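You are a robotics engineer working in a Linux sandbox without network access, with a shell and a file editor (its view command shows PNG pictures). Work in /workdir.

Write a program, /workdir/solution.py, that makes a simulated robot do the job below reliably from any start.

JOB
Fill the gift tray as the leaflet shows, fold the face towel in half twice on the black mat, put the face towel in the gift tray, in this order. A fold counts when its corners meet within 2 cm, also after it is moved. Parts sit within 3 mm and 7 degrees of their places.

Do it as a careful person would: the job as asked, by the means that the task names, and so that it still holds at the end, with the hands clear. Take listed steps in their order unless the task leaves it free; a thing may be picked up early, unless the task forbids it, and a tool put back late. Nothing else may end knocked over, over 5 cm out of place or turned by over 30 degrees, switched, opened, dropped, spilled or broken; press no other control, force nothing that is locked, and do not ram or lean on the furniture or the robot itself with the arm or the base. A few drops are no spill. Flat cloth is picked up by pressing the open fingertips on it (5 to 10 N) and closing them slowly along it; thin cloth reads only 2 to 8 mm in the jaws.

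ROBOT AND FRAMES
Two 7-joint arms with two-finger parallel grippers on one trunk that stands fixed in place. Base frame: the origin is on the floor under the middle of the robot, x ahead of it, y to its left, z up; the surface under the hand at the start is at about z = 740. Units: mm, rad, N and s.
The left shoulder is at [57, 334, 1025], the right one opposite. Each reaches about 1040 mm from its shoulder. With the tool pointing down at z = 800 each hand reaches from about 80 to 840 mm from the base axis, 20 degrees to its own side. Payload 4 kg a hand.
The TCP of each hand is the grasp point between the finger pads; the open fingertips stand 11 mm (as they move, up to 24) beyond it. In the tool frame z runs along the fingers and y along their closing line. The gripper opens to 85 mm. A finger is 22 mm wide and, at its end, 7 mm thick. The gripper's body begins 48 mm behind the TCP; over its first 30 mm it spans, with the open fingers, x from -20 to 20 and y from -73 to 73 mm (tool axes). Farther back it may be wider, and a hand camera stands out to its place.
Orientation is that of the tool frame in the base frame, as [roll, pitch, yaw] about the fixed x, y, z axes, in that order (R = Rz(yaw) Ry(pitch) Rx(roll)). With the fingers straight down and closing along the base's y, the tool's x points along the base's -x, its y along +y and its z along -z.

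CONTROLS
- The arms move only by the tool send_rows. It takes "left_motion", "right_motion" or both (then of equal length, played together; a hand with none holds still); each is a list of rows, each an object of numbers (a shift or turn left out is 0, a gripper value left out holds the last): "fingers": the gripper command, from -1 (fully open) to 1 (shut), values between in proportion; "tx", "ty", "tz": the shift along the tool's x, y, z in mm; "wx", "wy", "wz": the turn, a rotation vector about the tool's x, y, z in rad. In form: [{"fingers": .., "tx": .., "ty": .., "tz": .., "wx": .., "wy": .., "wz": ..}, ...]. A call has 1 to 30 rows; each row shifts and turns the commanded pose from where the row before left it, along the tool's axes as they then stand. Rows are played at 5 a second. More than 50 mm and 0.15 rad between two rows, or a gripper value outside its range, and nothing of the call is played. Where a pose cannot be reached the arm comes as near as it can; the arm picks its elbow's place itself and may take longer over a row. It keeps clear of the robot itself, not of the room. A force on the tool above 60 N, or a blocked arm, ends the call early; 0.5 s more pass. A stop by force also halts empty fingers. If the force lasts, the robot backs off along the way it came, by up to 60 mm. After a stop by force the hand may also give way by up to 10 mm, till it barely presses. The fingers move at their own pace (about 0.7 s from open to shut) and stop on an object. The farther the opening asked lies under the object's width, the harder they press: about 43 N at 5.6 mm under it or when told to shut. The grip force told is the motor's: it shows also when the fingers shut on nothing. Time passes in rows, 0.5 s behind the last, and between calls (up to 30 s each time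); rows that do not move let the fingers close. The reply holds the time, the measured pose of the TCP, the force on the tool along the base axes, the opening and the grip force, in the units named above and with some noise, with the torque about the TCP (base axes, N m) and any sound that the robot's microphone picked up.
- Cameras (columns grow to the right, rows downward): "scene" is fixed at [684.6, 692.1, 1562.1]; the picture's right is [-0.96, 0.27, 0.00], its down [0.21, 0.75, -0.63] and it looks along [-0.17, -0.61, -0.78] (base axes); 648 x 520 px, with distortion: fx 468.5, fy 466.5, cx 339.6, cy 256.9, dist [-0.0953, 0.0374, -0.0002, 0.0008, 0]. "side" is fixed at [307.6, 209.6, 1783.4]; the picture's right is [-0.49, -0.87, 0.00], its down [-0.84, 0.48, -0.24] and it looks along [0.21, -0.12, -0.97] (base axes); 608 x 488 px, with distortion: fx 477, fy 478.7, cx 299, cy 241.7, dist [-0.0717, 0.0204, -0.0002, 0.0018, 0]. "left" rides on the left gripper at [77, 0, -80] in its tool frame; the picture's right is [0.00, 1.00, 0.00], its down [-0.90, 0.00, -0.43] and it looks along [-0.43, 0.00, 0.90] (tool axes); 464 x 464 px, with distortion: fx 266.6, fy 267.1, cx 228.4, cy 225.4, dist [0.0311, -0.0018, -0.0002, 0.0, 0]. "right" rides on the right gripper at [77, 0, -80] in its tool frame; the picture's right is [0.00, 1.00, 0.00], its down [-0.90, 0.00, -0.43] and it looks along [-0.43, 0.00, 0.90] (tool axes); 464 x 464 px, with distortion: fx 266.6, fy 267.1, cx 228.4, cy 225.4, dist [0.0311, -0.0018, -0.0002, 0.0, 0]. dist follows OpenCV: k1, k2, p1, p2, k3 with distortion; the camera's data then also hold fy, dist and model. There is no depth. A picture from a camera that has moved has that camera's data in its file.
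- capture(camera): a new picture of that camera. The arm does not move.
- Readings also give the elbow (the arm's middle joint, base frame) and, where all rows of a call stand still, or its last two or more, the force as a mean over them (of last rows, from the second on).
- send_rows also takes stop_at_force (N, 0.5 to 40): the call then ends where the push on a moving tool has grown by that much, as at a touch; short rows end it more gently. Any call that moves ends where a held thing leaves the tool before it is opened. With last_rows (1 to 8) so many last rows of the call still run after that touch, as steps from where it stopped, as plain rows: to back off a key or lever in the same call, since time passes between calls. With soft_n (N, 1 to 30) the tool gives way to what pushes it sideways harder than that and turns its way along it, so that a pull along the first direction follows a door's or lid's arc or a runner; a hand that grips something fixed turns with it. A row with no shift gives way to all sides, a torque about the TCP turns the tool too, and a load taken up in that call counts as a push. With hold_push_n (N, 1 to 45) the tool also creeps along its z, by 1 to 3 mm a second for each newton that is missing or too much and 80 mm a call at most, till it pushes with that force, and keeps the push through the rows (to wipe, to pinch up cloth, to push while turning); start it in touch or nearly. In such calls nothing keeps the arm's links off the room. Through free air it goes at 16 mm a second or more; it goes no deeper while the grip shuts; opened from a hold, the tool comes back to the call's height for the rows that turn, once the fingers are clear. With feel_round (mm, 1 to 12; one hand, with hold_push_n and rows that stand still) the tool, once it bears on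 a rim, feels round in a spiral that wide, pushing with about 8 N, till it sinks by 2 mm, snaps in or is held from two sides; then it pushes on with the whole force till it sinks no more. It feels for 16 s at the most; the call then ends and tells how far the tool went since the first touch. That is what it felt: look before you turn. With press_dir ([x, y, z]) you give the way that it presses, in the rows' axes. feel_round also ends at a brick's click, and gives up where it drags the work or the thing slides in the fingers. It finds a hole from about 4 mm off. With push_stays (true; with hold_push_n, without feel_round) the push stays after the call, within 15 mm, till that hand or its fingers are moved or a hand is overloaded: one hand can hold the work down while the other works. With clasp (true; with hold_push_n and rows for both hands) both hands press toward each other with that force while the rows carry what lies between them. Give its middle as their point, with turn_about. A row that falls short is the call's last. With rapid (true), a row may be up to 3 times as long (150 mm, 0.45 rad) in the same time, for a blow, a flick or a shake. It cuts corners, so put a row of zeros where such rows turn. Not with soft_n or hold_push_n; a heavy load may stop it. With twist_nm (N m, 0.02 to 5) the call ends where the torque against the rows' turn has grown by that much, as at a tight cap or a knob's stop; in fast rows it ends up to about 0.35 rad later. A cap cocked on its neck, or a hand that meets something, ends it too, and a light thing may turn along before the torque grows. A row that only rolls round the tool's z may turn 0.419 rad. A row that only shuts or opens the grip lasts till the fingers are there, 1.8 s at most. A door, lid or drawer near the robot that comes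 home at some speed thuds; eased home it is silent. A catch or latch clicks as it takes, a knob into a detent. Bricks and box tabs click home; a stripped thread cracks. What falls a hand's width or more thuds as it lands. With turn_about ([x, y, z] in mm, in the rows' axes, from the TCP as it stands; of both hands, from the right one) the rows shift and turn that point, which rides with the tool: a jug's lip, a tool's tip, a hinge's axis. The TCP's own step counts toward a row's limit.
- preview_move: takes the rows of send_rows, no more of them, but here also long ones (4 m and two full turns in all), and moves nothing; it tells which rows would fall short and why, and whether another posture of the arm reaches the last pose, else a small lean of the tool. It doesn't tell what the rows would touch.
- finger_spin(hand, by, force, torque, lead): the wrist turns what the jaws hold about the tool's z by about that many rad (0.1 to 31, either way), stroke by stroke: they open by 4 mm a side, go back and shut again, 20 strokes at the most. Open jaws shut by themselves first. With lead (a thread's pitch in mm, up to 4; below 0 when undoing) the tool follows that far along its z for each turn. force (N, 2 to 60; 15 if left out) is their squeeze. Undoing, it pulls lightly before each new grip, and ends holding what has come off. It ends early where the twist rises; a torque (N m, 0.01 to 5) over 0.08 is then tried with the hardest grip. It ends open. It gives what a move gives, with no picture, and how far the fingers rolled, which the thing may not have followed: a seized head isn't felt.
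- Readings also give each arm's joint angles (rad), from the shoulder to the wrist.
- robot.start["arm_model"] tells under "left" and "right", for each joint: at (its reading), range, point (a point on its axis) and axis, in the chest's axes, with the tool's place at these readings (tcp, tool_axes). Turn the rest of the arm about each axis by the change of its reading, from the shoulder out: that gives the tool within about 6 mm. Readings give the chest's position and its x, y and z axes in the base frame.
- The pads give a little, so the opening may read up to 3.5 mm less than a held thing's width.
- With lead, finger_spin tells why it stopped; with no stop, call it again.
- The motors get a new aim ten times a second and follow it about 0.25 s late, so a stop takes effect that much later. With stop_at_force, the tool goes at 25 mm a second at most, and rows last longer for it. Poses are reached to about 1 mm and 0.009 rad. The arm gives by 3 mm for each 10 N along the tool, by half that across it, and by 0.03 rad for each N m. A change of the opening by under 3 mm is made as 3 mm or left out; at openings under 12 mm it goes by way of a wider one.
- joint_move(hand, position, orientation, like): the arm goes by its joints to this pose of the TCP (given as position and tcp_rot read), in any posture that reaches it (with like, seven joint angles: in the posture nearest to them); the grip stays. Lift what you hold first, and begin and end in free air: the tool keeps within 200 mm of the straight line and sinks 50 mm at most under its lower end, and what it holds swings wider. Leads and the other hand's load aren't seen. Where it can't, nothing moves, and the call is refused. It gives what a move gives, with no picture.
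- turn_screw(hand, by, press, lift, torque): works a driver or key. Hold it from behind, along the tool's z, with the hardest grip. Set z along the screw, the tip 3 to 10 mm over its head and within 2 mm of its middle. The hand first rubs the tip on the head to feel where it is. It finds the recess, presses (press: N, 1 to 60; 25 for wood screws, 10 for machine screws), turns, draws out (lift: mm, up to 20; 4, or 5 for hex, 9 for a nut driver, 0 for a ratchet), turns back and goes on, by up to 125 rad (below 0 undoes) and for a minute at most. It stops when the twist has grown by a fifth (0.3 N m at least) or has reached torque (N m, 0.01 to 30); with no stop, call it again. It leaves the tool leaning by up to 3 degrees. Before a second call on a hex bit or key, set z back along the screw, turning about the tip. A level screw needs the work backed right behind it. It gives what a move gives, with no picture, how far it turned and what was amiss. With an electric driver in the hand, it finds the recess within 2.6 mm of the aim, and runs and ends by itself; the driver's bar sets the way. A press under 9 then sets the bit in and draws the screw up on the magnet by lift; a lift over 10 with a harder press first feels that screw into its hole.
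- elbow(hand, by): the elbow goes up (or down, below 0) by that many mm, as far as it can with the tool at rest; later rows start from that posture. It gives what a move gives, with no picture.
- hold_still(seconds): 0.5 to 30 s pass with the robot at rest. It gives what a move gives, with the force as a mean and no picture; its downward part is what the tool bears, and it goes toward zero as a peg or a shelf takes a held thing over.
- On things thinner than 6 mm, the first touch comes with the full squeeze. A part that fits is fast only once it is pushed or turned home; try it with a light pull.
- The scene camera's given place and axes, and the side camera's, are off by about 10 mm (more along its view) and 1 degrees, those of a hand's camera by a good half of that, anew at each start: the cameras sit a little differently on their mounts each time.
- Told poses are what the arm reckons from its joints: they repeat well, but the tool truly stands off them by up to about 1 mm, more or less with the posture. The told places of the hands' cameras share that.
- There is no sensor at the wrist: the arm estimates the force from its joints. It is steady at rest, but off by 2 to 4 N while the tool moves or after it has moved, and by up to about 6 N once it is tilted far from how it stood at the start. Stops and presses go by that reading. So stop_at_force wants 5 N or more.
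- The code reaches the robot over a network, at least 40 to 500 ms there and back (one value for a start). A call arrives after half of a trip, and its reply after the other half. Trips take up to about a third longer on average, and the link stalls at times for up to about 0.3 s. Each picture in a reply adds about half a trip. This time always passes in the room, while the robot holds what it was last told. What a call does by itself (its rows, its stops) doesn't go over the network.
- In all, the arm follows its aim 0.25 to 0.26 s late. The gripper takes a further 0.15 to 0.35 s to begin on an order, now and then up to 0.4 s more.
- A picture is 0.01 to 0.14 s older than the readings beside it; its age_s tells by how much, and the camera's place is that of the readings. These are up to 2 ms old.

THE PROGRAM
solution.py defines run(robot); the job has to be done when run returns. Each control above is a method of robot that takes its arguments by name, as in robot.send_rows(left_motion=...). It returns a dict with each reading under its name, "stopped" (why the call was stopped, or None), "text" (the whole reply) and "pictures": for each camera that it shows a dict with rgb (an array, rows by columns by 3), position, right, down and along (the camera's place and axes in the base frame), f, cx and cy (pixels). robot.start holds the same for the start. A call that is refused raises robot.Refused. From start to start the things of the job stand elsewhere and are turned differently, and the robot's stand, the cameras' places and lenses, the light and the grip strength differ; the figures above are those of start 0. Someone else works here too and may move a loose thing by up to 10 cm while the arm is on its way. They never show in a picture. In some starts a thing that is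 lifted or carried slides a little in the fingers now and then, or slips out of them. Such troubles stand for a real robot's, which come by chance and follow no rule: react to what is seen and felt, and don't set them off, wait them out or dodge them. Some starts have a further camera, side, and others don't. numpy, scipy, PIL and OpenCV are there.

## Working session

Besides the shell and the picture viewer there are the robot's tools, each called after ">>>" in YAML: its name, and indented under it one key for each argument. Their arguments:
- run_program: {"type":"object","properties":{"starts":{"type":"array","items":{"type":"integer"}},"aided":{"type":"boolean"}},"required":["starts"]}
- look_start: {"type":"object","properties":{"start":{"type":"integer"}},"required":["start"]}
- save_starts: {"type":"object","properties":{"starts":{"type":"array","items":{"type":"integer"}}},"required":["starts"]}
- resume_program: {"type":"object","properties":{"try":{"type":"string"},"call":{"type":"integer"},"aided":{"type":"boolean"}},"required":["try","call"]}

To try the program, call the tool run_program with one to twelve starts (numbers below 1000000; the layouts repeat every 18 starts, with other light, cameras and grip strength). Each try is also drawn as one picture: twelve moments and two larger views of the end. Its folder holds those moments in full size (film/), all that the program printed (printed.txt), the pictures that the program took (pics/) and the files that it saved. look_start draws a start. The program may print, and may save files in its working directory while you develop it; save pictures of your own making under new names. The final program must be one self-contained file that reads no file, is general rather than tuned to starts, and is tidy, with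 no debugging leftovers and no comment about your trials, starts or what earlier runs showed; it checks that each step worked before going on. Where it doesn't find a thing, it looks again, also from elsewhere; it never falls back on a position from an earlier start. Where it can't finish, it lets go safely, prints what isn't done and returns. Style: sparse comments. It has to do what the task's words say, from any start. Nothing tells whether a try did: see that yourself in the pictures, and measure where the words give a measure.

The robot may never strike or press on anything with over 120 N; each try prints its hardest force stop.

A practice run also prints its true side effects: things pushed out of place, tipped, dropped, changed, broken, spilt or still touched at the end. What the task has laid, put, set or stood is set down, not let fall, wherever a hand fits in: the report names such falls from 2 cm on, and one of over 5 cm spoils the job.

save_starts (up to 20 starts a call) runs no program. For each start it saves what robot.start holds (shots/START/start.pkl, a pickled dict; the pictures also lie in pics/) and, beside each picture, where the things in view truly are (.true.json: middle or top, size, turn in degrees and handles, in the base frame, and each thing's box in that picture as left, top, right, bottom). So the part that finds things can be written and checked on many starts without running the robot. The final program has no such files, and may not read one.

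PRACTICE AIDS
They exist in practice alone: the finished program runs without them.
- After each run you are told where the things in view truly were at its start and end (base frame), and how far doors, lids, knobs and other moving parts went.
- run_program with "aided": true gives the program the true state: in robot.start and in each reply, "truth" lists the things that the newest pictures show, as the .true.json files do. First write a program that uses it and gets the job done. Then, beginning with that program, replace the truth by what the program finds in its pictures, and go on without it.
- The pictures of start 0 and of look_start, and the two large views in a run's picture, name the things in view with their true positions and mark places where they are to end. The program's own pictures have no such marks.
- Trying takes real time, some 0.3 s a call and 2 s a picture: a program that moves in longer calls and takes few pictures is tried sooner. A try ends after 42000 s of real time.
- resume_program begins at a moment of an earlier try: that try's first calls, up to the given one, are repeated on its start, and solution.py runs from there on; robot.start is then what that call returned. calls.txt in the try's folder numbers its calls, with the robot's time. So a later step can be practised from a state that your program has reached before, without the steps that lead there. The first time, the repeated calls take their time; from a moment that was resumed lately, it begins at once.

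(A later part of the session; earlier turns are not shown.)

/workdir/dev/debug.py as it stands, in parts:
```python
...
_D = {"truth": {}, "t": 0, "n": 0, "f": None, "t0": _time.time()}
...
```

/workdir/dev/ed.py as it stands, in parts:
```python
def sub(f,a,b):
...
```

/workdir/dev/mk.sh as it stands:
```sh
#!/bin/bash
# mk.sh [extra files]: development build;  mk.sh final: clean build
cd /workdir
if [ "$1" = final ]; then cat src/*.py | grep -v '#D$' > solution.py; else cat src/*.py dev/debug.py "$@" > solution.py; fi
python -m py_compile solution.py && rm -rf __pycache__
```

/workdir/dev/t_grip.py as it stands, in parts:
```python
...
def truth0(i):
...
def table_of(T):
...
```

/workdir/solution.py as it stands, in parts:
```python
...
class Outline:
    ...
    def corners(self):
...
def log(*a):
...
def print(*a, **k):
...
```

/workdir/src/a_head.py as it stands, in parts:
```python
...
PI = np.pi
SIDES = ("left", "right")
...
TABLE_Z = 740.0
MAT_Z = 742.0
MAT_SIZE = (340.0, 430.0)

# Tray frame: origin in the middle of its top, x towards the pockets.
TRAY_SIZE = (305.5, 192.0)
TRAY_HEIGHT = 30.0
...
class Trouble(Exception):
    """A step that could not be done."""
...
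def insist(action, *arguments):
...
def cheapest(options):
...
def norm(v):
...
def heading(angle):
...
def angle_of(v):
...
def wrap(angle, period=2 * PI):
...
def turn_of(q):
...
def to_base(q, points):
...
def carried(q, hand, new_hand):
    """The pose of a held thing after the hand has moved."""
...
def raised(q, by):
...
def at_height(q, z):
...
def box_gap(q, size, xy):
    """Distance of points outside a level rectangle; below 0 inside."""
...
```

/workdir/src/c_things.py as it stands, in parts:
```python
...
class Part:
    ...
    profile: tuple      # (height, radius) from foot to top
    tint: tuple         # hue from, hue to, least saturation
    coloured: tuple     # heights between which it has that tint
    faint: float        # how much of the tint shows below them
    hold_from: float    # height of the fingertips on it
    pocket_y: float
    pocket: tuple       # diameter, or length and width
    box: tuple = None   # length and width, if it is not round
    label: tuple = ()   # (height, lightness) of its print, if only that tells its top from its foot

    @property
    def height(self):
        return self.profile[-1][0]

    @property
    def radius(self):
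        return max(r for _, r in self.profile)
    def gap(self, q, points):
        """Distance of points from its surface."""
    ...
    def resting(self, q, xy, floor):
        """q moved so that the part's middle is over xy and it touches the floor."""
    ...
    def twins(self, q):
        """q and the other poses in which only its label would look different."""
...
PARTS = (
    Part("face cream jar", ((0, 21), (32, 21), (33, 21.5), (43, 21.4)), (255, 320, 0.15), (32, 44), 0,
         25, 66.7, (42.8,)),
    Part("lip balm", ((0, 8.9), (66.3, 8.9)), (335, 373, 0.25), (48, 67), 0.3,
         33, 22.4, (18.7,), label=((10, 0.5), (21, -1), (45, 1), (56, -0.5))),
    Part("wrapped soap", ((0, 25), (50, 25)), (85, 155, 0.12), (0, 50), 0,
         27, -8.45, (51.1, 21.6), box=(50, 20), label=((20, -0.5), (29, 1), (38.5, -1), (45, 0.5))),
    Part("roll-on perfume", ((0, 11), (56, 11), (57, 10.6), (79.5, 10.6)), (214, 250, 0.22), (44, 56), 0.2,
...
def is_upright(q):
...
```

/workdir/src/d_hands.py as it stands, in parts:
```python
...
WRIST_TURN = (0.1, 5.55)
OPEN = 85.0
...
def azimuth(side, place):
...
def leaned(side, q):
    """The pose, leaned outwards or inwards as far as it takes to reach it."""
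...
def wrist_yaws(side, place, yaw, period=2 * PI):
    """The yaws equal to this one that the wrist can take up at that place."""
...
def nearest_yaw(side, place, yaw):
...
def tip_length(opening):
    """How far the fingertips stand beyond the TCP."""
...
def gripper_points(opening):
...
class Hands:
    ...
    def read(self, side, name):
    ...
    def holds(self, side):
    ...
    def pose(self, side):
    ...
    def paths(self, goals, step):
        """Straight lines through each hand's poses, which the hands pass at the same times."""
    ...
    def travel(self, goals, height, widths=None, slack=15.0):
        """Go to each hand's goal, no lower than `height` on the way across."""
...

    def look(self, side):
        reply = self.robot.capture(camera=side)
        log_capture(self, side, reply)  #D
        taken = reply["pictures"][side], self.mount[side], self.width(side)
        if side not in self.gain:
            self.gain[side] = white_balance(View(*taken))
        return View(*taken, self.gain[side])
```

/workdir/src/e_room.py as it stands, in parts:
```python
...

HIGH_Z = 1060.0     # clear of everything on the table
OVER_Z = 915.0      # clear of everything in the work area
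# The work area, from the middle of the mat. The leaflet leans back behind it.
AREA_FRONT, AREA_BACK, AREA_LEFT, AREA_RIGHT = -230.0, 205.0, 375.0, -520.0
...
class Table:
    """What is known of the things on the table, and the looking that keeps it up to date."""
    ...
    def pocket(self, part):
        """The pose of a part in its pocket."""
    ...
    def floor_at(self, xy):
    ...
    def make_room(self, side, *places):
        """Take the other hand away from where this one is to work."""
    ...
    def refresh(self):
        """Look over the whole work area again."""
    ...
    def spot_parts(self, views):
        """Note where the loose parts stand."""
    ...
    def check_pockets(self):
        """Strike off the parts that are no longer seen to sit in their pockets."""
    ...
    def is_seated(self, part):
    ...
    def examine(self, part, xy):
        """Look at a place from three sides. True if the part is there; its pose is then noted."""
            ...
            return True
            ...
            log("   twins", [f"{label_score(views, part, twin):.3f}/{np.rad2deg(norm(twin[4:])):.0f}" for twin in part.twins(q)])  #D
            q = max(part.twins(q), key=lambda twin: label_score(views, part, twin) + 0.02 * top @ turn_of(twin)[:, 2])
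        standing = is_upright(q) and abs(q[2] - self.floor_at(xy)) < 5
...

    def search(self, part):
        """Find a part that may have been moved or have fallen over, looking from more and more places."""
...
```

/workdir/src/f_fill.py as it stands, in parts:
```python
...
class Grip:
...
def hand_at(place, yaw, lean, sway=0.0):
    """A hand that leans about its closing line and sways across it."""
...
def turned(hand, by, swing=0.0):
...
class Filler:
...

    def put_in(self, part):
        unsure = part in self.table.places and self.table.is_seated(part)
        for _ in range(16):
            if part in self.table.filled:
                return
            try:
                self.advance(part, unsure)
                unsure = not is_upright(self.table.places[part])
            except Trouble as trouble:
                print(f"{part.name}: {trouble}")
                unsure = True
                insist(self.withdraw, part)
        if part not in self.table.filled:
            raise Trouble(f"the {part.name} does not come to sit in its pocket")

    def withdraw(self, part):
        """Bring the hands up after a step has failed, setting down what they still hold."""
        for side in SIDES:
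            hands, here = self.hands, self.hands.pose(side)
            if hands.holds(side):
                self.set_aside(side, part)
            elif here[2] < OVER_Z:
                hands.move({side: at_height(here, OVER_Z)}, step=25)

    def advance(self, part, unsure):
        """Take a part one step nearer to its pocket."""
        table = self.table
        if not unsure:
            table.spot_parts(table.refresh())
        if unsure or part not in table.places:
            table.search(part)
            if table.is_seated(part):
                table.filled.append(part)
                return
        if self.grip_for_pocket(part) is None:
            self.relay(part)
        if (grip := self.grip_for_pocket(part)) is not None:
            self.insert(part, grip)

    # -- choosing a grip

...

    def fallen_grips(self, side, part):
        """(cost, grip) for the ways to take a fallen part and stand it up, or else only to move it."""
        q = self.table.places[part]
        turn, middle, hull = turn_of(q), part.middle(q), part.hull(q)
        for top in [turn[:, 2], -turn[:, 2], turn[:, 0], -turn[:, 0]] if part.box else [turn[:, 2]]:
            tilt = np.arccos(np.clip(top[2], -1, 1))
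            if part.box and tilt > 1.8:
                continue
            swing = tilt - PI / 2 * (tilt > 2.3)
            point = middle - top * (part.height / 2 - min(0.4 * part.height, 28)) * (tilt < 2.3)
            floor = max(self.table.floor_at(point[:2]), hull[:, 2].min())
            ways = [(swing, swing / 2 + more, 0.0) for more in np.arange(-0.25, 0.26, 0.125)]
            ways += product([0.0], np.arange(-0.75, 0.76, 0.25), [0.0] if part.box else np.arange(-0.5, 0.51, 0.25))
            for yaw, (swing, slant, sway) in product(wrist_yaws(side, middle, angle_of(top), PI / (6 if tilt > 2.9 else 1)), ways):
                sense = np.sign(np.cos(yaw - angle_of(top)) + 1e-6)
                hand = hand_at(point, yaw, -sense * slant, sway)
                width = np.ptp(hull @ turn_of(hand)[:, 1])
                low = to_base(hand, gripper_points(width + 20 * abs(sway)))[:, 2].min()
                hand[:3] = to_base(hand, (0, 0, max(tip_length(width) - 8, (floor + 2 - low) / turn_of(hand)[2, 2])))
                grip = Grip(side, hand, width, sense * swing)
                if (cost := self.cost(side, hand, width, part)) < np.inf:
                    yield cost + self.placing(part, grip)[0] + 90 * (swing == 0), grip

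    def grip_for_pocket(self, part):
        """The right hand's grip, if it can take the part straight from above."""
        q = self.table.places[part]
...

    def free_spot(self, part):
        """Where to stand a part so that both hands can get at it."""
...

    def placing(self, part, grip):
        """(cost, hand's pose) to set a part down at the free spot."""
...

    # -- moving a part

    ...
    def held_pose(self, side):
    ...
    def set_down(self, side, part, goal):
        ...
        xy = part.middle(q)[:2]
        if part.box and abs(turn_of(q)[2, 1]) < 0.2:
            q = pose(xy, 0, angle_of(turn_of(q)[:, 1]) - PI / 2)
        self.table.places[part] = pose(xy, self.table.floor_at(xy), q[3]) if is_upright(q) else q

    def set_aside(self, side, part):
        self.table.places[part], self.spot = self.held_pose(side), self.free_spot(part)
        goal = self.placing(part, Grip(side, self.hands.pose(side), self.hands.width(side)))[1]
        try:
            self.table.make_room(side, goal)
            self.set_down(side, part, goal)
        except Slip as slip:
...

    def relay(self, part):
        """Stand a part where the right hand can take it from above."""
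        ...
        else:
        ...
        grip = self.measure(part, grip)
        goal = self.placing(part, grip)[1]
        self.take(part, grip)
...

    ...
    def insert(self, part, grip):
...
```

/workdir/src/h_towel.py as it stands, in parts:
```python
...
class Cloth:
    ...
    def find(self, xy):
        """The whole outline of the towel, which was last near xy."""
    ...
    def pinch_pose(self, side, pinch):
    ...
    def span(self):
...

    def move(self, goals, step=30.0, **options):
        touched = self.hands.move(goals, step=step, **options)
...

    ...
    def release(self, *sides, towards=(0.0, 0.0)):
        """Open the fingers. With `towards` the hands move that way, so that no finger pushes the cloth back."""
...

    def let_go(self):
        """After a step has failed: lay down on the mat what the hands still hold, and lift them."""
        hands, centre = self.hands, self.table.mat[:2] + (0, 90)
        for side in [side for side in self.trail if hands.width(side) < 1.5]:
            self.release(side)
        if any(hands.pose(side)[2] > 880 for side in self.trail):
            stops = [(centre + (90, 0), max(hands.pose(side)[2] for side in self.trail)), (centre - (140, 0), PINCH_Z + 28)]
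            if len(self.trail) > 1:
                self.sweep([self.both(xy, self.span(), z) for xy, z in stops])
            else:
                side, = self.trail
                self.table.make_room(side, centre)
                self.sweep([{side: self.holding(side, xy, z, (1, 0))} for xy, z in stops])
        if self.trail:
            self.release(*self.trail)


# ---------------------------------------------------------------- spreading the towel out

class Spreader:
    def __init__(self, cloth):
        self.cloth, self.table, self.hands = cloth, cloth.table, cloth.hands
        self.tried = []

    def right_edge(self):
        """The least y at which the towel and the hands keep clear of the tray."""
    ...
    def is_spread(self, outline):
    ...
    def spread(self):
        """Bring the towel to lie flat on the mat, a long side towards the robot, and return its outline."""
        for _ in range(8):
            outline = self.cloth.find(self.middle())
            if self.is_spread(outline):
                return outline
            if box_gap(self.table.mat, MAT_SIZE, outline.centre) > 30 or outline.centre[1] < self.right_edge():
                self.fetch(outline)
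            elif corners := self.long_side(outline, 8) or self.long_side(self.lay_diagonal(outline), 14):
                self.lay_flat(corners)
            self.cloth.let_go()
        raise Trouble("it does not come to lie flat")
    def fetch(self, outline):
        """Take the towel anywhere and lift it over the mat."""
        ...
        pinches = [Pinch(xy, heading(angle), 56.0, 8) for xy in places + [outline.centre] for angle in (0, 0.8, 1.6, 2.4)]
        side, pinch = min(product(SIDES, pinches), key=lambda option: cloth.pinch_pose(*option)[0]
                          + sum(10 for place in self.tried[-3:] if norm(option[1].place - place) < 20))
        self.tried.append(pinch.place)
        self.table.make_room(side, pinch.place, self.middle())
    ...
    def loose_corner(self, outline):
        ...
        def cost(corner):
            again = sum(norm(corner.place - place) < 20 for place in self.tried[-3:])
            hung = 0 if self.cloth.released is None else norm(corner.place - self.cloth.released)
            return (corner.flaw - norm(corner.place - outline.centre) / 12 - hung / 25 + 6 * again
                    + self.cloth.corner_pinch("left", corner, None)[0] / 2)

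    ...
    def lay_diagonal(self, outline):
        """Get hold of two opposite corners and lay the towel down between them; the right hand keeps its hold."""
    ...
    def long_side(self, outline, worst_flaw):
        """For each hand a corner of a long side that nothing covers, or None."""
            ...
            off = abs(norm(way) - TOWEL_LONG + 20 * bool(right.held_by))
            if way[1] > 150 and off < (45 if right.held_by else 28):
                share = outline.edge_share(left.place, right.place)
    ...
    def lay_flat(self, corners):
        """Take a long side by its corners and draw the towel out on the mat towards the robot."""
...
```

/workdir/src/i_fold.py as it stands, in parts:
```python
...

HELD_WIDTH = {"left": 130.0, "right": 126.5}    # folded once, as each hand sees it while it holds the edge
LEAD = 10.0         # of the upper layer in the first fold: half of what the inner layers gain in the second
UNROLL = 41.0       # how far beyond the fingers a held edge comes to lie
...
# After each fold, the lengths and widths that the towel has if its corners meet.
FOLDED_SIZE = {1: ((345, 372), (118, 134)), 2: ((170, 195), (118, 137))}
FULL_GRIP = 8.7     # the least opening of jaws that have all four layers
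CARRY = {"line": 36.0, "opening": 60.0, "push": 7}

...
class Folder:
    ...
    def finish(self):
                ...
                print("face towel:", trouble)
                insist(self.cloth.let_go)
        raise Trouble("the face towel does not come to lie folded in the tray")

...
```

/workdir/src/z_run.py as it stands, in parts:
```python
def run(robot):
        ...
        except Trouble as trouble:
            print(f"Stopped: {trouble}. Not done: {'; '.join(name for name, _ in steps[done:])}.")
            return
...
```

```bash
cd /workdir && cat > /tmp/e2.py <<'E'
exec(open('/workdir/dev/ed.py').read())
sub('c_things.py','label=((20, -0.5), (29, 1), (38.5, -1), (45, 0.5))','label=((20, -3), (29, 6), (38.5, -6), (45, 3))')
sub('c_things.py','(height, lightness) of its print, if only that tells its top from its foot','(height, weight): light and dark bands of its print, if only that tells top from foot')
sub('e_room.py','+ 0.02 * top @','+ 0.03 * top @')

span('f_fill.py','    def put_in(self, part):','    # -- choosing a grip','''    def put_in(self, part):
        unsure = part in self.table.places and self.table.is_seated(part)
        for _ in range(24):
            if part in self.table.filled:
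                return
            try:
                unsure = self.advance(part, unsure)
            except Trouble as trouble:
                print(f"{part.name}: {trouble}")
                unsure = True
                self.withdraw(part)
        if part not in self.table.filled:
            raise Trouble(f"the {part.name} does not come to sit in its pocket")

    def withdraw(self, part):
        """Bring the hands up after a step has failed, setting down what they still hold."""
        for side in filter(self.hands.holds, SIDES):
            try:
                self.set_aside(side, part)
            except Trouble as trouble:
                print(f"{part.name}: {trouble}")
        self.hands.let_go()

    def advance(self, part, unsure):
        """Take a part one step nearer to its pocket. True if it has to be looked over again."""
        table = self.table
        if not unsure:
            table.spot_parts(table.refresh())
        if unsure or part not in table.places:
            table.search(part)
            if table.is_seated(part):
                table.filled.append(part)
                return False
        fallen = not is_upright(table.places[part])
        if self.grip_for_pocket(part) is None:
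            self.relay(part)
        if not fallen and (grip := self.grip_for_pocket(part)) is not None:
            self.insert(part, grip)
        return fallen

''')
span('f_fill.py','    def fallen_grips','    def grip_for_pocket','''    def fallen_grips(self, side, part):
        """(cost, grip) for the ways to take a fallen part and turn it towards upright, or else only to move it."""
        q = self.table.places[part]
        middle, hull = part.middle(q), part.hull(q)
        for wrong, twin in enumerate(part.twins(q) if part.box else [q]):
            top, tilt = turn_of(twin)[:, 2], norm(twin[4:])
            swing = tilt - PI / 2 * (tilt > 2.3)
            point = middle - top * (part.height / 2 - min(0.4 * part.height, 28)) * (tilt < 2.3)
            floor = max(self.table.floor_at(point[:2]), hull[:, 2].min())
            ways = [(swing, swing / 2 + more, 0.0) for more in np.arange(-0.25, 0.26, 0.125)]
            ways += product([0.0], np.arange(-0.75, 0.76, 0.25), [0.0] if part.box else np.arange(-0.5, 0.51, 0.25))
            on_end = norm(top[:2]) < 0.24
            ahead = angle_of(turn_of(twin)[:, 0] if on_end else top)
            yaws = wrist_yaws(side, middle, ahead, PI / 6 if on_end and not part.box else PI)
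            for yaw, (swing, slant, sway) in product(yaws, ways):
                sense = np.sign(np.cos(yaw - ahead) + 1e-6)
                hand = hand_at(point, yaw, -sense * slant, sway)
                width = np.ptp(hull @ turn_of(hand)[:, 1])
                low = to_base(hand, gripper_points(width + 20 * abs(sway)))[:, 2].min()
                hand[:3] = to_base(hand, (0, 0, max(tip_length(width) - 8, (floor + 2 - low) / turn_of(hand)[2, 2])))
                grip = Grip(side, hand, width, sense * swing)
                if (cost := self.cost(side, hand, width, part)) < np.inf:
                    yield cost + cheapest(self.placings(part, grip))[0] + (90 if swing < 0.2 else 50 * bool(wrong)), grip

''')
span('f_fill.py','    def placing(self','    # -- moving a part','''    def placings(self, part, grip):
        """(cost, hand's pose) for the ways to set a part down at the free spot."""
        for yaw in wrist_yaws(grip.side, self.spot, grip.hand[3], PI / 8):
            hand = turned(grip.hand, yaw - grip.hand[3], grip.swing)
            q = carried(self.table.places[part], grip.hand, hand)
            hand[:3] += (part.resting(q, self.spot, self.table.floor_at(self.spot)) - q)[:3]
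            yield self.cost(grip.side, hand, grip.width, part) + abs(yaw - grip.hand[3]), hand

    def placing(self, part, grip):
        """The best of these poses that the arm can go to from the grip."""
        options = sorted(self.placings(part, grip), key=lambda option: option[0])
        for cost, hand in options:
            way = [grip.hand, at_height(grip.hand, OVER_Z - 30), at_height(hand, OVER_Z - 30), hand]
            if cost < np.inf and self.hands.can_follow(grip.side, way):
                return hand
        return options[0][1]

''')
sub('f_fill.py','''        if part.box and abs(turn_of(q)[2, 1]) < 0.2:
            q = pose(xy, 0, angle_of(turn_of(q)[:, 1]) - PI / 2)
''','')
span('f_fill.py','    def set_aside','    def relay','''    def set_aside(self, side, part):
        self.table.places[part], self.spot = self.held_pose(side), self.free_spot(part)
        self.table.make_room(side, self.spot)
        self.set_down(side, part, self.placing(part, Grip(side, self.hands.pose(side), self.hands.width(side))))

''')
sub('f_fill.py','goal = self.placing(part, grip)[1]','goal = self.placing(part, grip)')
sub('d_hands.py','''    def move(self, goals''','''    def can_follow(self, side, stops):
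        path = self.paths({side: stops}, 100)[side]
        rows = self.rows(side, path[::-(len(path) // 30 + 1)][::-1], None)
        try:
            log("   preview", self.robot.preview_move(**{f"{side}_motion": rows})["text"][:200])  #D
            return "would fall short" not in self.robot.preview_move(**{f"{side}_motion": rows})["text"]
        except self.robot.Refused:
            return False

    def move(self, goals''')
sub('d_hands.py','''    def look(self, side):''','''    def let_go(self):
        """Lower what is still held until it bears on something, open the fingers and lift the hands."""
        for side in SIDES:
            if self.holds(side):
                with suppress(Trouble):
                    self.move({side: at_height(self.pose(side), TABLE_Z + 20)}, step=5, stop_at_force=6)
                with suppress(Trouble):
                    self.grip({side: self.width(side) + 25}, 2)
            if self.pose(side)[2] < OVER_Z - 5:
                with suppress(Trouble):
                    insist(self.move, {side: at_height(self.pose(side), OVER_Z)}, None, 25)

    def look(self, side):''')
sub('e_room.py','''HIGH_Z = 1060.0     # clear of everything on the table
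OVER_Z = 915.0      # clear of everything in the work area
''','')
sub('a_head.py','''MAT_SIZE = (340.0, 430.0)
''','''MAT_SIZE = (340.0, 430.0)
HIGH_Z = 1060.0     # a hand is clear of everything on the table
OVER_Z = 915.0      # a hand is clear of everything in the work area
''')
sub('z_run.py','''            print(f"Stopped''','''            table.hands.let_go()
            print(f"Stopped''')

# towel
sub('i_fold.py','''                insist(self.cloth.let_go)
''','''                self.cloth.withdraw()
''')
sub('h_towel.py','''        """After a step has failed: lay down on the mat what the hands still hold, and lift them."""
''','''        """Lay down on the mat what the hands still hold, and lift them."""
''')
sub('h_towel.py','''        if self.trail:
            self.release(*self.trail)
''','''        if self.trail:
            self.release(*self.trail)

    def withdraw(self):
        with suppress(Trouble):
            insist(self.let_go)
        self.hands.let_go()
        self.trail.clear()
''')
sub('h_towel.py','''        for _ in range(8):
            outline = self.cloth.find(self.middle())
            if self.is_spread(outline):
                return outline
            if box_gap(self.table.mat, MAT_SIZE, outline.centre) > 30 or outline.centre[1] < self.right_edge():
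                self.fetch(outline)
            elif corners := self.long_side(outline, 8) or self.long_side(self.lay_diagonal(outline), 14):
                self.lay_flat(corners)
''','''        for attempt in range(12):
            outline = self.cloth.find(self.middle())
            if self.is_spread(outline):
                return outline
            if box_gap(self.table.mat, MAT_SIZE, outline.centre) > 30 or outline.centre[1] < self.right_edge():
                self.fetch(outline)
            elif corners := self.long_side(outline, 8 + 2 * attempt) or self.long_side(self.lay_diagonal(outline), 14):
                self.tried += [corner.place for corner in corners.values()]
                self.lay_flat(corners)
''')
sub('h_towel.py','''    def right_edge(self):''','''    def tries_at(self, xy):
        return sum(norm(xy - place) < 20 for place in self.tried[-3:])

    def right_edge(self):''')
sub('h_towel.py','''        side, pinch = min(product(SIDES, pinches), key=lambda option: cloth.pinch_pose(*option)[0]
                          + sum(10 for place in self.tried[-3:] if norm(option[1].place - place) < 20))
''','''        side, pinch = min(product(SIDES, pinches),
                          key=lambda option: cloth.pinch_pose(*option)[0] + 10 * self.tries_at(option[1].place))
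''')
sub('h_towel.py','''            again = sum(norm(corner.place - place) < 20 for place in self.tried[-3:])
''','')
sub('h_towel.py','+ 6 * again\n','+ 6 * self.tries_at(corner.place)\n')
sub('h_towel.py','''            if way[1] > 150 and off < (45 if right.held_by else 28):''','''            again = self.tries_at(left.place) and self.tries_at(right.place) and not right.held_by
            if way[1] > 150 and off < (45 if right.held_by else 28) and not again:''')
sub('i_fold.py','"right": 126.5}','"right": 125.5}')
sub('i_fold.py','LEAD = 10.0 ','LEAD = 11.5 ')
sub('i_fold.py','FOLDED_SIZE = {1: ((345, 372), (118, 134)), 2: ((170, 195), (118, 137))}','FOLDED_SIZE = {1: ((345, 374), (117, 130)), 2: ((158, 192), (118, 137))}')
sub('i_fold.py','FULL_GRIP = 8.7 ','FULL_GRIP = 10.5')
sub('i_fold.py','CARRY = {"line": 36.0, "opening": 60.0, "push": 7}','CARRY = {"line": 38.0, "opening": 73.0, "push": 10}')
E
python /tmp/e2.py && dev/mk.sh && sed -n '/def placing(/,/^$/p' solution.py; cat dev/x_drop.py; cat dev/t_grip.py | head -40
```

```text
    def placing(self, part, grip):
        """The best of these poses that the arm can go to from the grip."""
        options = sorted(self.placings(part, grip), key=lambda option: option[0])
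        for cost, hand in options:
            way = [grip.hand, at_height(grip.hand, OVER_Z - 30), at_height(hand, OVER_Z - 30), hand]
            if cost < np.inf and self.hands.can_follow(grip.side, way):
                return hand
        return options[0][1]


# practice for the recovery: let each part go once, somewhere along its way
_dropped = set()
_carry = Filler.carry
def carry(self, side, part, goal):
    hands = self.hands
    rng = np.random.default_rng(int(abs(self.table.tray[0]) * 7) % 1000 + PARTS.index(part) * 1000 + len(part.name))
    share, which = rng.uniform(0.1, 0.85), rng.choice(["left", "right"])
    if part not in _dropped and (side == which or side == "right"):
        _dropped.add(part)
        here = hands.pose(side)
        z = CARRY_Z + here[2] - 740
        path = hands.paths({side: [at_height(here, z), at_height(here + (goal - here) * share, z)]}, 42)[side][:-1]
        w = np.zeros(len(path)); w[-2:] = hands.width(side) + 12
        try:
            hands.play({side: path}, {side: w})
        except Slip:
            pass
        hands.grip({side: 70})
        log("TESTDROP", part.name, side, hands.pose(side))
        self.table.places[part] = pose(hands.pose(side), TABLE_Z)
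        raise Slip("dropped for practice")
    return _carry(self, side, part, goal)
Filler.carry = carry
exec(open('/workdir/dev/lab.py').read())
def truth0(i):
    T={}
    for f in glob.glob(f'/workdir/shots/{i}/pics/*.true.json'):
        d=json.load(open(f)); th=d if isinstance(d,list) else d.get('things',d)
        T.update({t['name']+('_top' if 'top' in t else ''):t for t in th})
    return T
def table_of(T):
    table=Table(None); table.mat=pose(T['black mat_top']['top'],742); table.tray=true_tray(T)
    for p in PARTS:
        t=T[p.name]; table.places[p]=pose(t['centre'],table.floor_at(np.array(t['centre'][:2])),np.deg2rad(t['yaw'])+PI/2)
    return table
if __name__=='__main__':
  for i in range(18):
    T=truth0(i); table=table_of(T); f=Filler(table); out=[]
    for p in PARTS:
        g=f.grip_for_pocket(p)
        if g is None:
            c,g=cheapest([o for side in SIDES for o in f.standing_grips(side,p,np.arange(-0.6,0.61,0.1),max(20,p.height-58))])
            out.append(f"{p.name[:4]} {c:.0f}{g.side[0]}/{norm(g.hand[4:]):.1f}")
        table.filled.append(p); table.places[p]=table.pocket(p)
    l=T.get('gift tray leaflet')
    print(i,out, l and ((np.array(l['centre'])[:2]-table.mat[:2]),l['yaw']))
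```

```bash
cd /workdir && cat > dev/x_cycle.py <<'E'

import os as _os
START = int(_os.getcwd().split("start")[-1]) if "start" in _os.getcwd() else 0
VARIANTS = [{"line": l, "opening": o, "push": p} for l, o, p in ((38, 73, 10), (31, 73, 10), (38, 81, 10))]
BASE = dict(CARRY)
CYCLES, CAP = 5, 1300


def _finish(self):
    self.table.refresh()
    self.table.cloth = np.zeros((0, 2))
    t0, cycle = _D["t"], 0
    while cycle < CYCLES and (_D["t"] < t0 + CAP or self.folds) and _D["t"] < t0 + CAP + 300:
        CARRY.update(BASE | VARIANTS[(START + cycle) % len(VARIANTS)])
        try:
            if self.advance():
                log("DONE variant", (START + cycle) % len(VARIANTS))
                if cycle == 0:
                    self.table.check_pockets()
                    log("POCKETS", len(self.table.filled))
                cycle, self.folds = cycle + 1, 0
        except Trouble as trouble:
            print("face towel:", trouble)
            self.cloth.withdraw()


Folder.finish = _finish
_put = Folder.put_in_tray


def _put_in_tray(self, packet):
    _put(self, packet)
    if self.regripped:
        return
    hands, bay = self.hands, self.bay()
    corner = to_base(bay, (-80, 58, 0))[:2]
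    for k, (turn, out, z) in enumerate(((-PI / 4, 25, 812), (3 * PI / 4, -50, 830))):
        near = azimuth("right", corner) - np.mean(WRIST_TURN)
        yaw = nearest_yaw("right", corner, near + wrap(bay[3] + turn - near))
        q = pose(corner - out * heading(yaw), z, yaw)
        while q[2] < OVER_Z and self.table.gap(to_base(leaned("right", q), gripper_points(OPEN))).min() < 8:
            q = raised(q, 5)
        hands.travel({"right": q}, OVER_Z, {"right": OPEN}, 80)
        hands.look("right")
        log("CLOSE", k, q)


Folder.put_in_tray = _put_in_tray
E
cat > dev/x_flip.py <<'E'

# practice: first turn a part upside down on purpose, then let the program right it
_fool = {PARTS[1]} if START % 3 == 0 else {PARTS[2]} if START % 3 == 1 else set()
_label_score, _advance = label_score, Filler.advance


def label_score(views, part, q):
    if part in _fool:
        twins = list(part.twins(q))
        q = twins[len(twins) // 2]
    return _label_score(views, part, q)


def _adv(self, part, unsure):
    if part in _fool and not unsure:
        self.table.spot_parts(self.table.refresh())
        if part not in self.table.places:
            _fool.discard(part); self.table.search(part); _fool.add(part)
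        self.relay(part)
        return True
    return _advance(self, part, unsure)


_examine = Table.examine
def _exa(self, part, xy):
    found = _examine(self, part, xy)
    if found and part in _fool and is_upright(self.places[part]):
        log("UNFOOL")
        _fool.discard(part)
        return _examine(self, part, xy)
    return found


Filler.advance, Table.examine = _adv, _exa
E
cat > dev/t_flip.py <<'E'
__name__='x'
exec(open('/workdir/dev/t_grip.py').read())
for i in (0,3,9,13):
  for part in PARTS[1:3]:
    T=truth0(i); table=table_of(T); f=Filler(table)
    f.spot=f.free_spot(part)
    for k,q in enumerate(part.twins(pose(f.spot,742,0.4*i))):
        if k==0: continue
        out=[]
        for step in range(4):
            table.places[part]=q; t0=time.time()
            c,g=cheapest([o for side in SIDES for o in f.fallen_grips(side,part)])
            goal=cheapest(f.placings(part,g))[1]
            q=carried(q,g.hand,goal)
            out.append(f"{c:.0f}{g.side[0]} w{g.width:.0f} sw{g.swing:.2f} -> {np.rad2deg(norm(q[4:])):.0f} ({time.time()-t0:.0f}s)")
            if is_upright(q): break
        print(i,part.name,k,out)
E
python dev/t_flip.py; dev/mk.sh dev/x_cycle.py dev/x_flip.py; python dev/t_mock.py 2>&1 | tail -3
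```

```text
0 lip balm 1 ['42l w18 sw-1.57 -> 90 (9s)', '45l w18 sw-1.57 -> 0 (1s)']
0 wrapped soap 1 ['47l w20 sw-1.57 -> 0 (3s)']
0 wrapped soap 2 ['45l w20 sw-1.57 -> 90 (2s)', '44l w20 sw-1.57 -> 0 (2s)']
0 wrapped soap 3 ['45l w20 sw-1.57 -> 0 (3s)']
3 lip balm 1 ['42l w18 sw-1.57 -> 90 (8s)', '45l w18 sw-1.57 -> 0 (1s)']
3 wrapped soap 1 ['44l w20 sw1.57 -> 0 (2s)']
3 wrapped soap 2 ['44l w20 sw-1.57 -> 90 (2s)', '44l w20 sw-1.57 -> 0 (2s)']
3 wrapped soap 3 ['44l w20 sw-1.57 -> 0 (2s)']
9 lip balm 1 ['43r w18 sw-1.57 -> 90 (12s)', '43l w18 sw1.57 -> 0 (2s)']
9 wrapped soap 1 ['44l w20 sw-1.57 -> 0 (3s)']
9 wrapped soap 2 ['44l w20 sw1.57 -> 90 (3s)', '44l w20 sw1.57 -> 0 (2s)']
9 wrapped soap 3 ['44l w20 sw1.57 -> 0 (3s)']
13 lip balm 1 ['43l w18 sw-1.57 -> 90 (14s)', '45l w18 sw-1.57 -> 0 (2s)']
13 wrapped soap 1 ['48l w20 sw-1.57 -> 0 (2s)']
13 wrapped soap 2 ['46l w20 sw1.57 -> 90 (2s)', '44l w20 sw1.57 -> 0 (2s)']
13 wrapped soap 3 ['46l w20 sw1.57 -> 0 (5s)']
   0.0 PACKET [187.87 129.5 ] 186.87 [128.07 128.77] 0.98 
   0.0    out of bay -20.83 [[94.0, 64.0], [-94.0, 64.0], [-94.0, -65.0], [94.0, -65.0]]
3.0 True [ 591.48 -304.49 1010.     -0.05    0.      0.  ]
```

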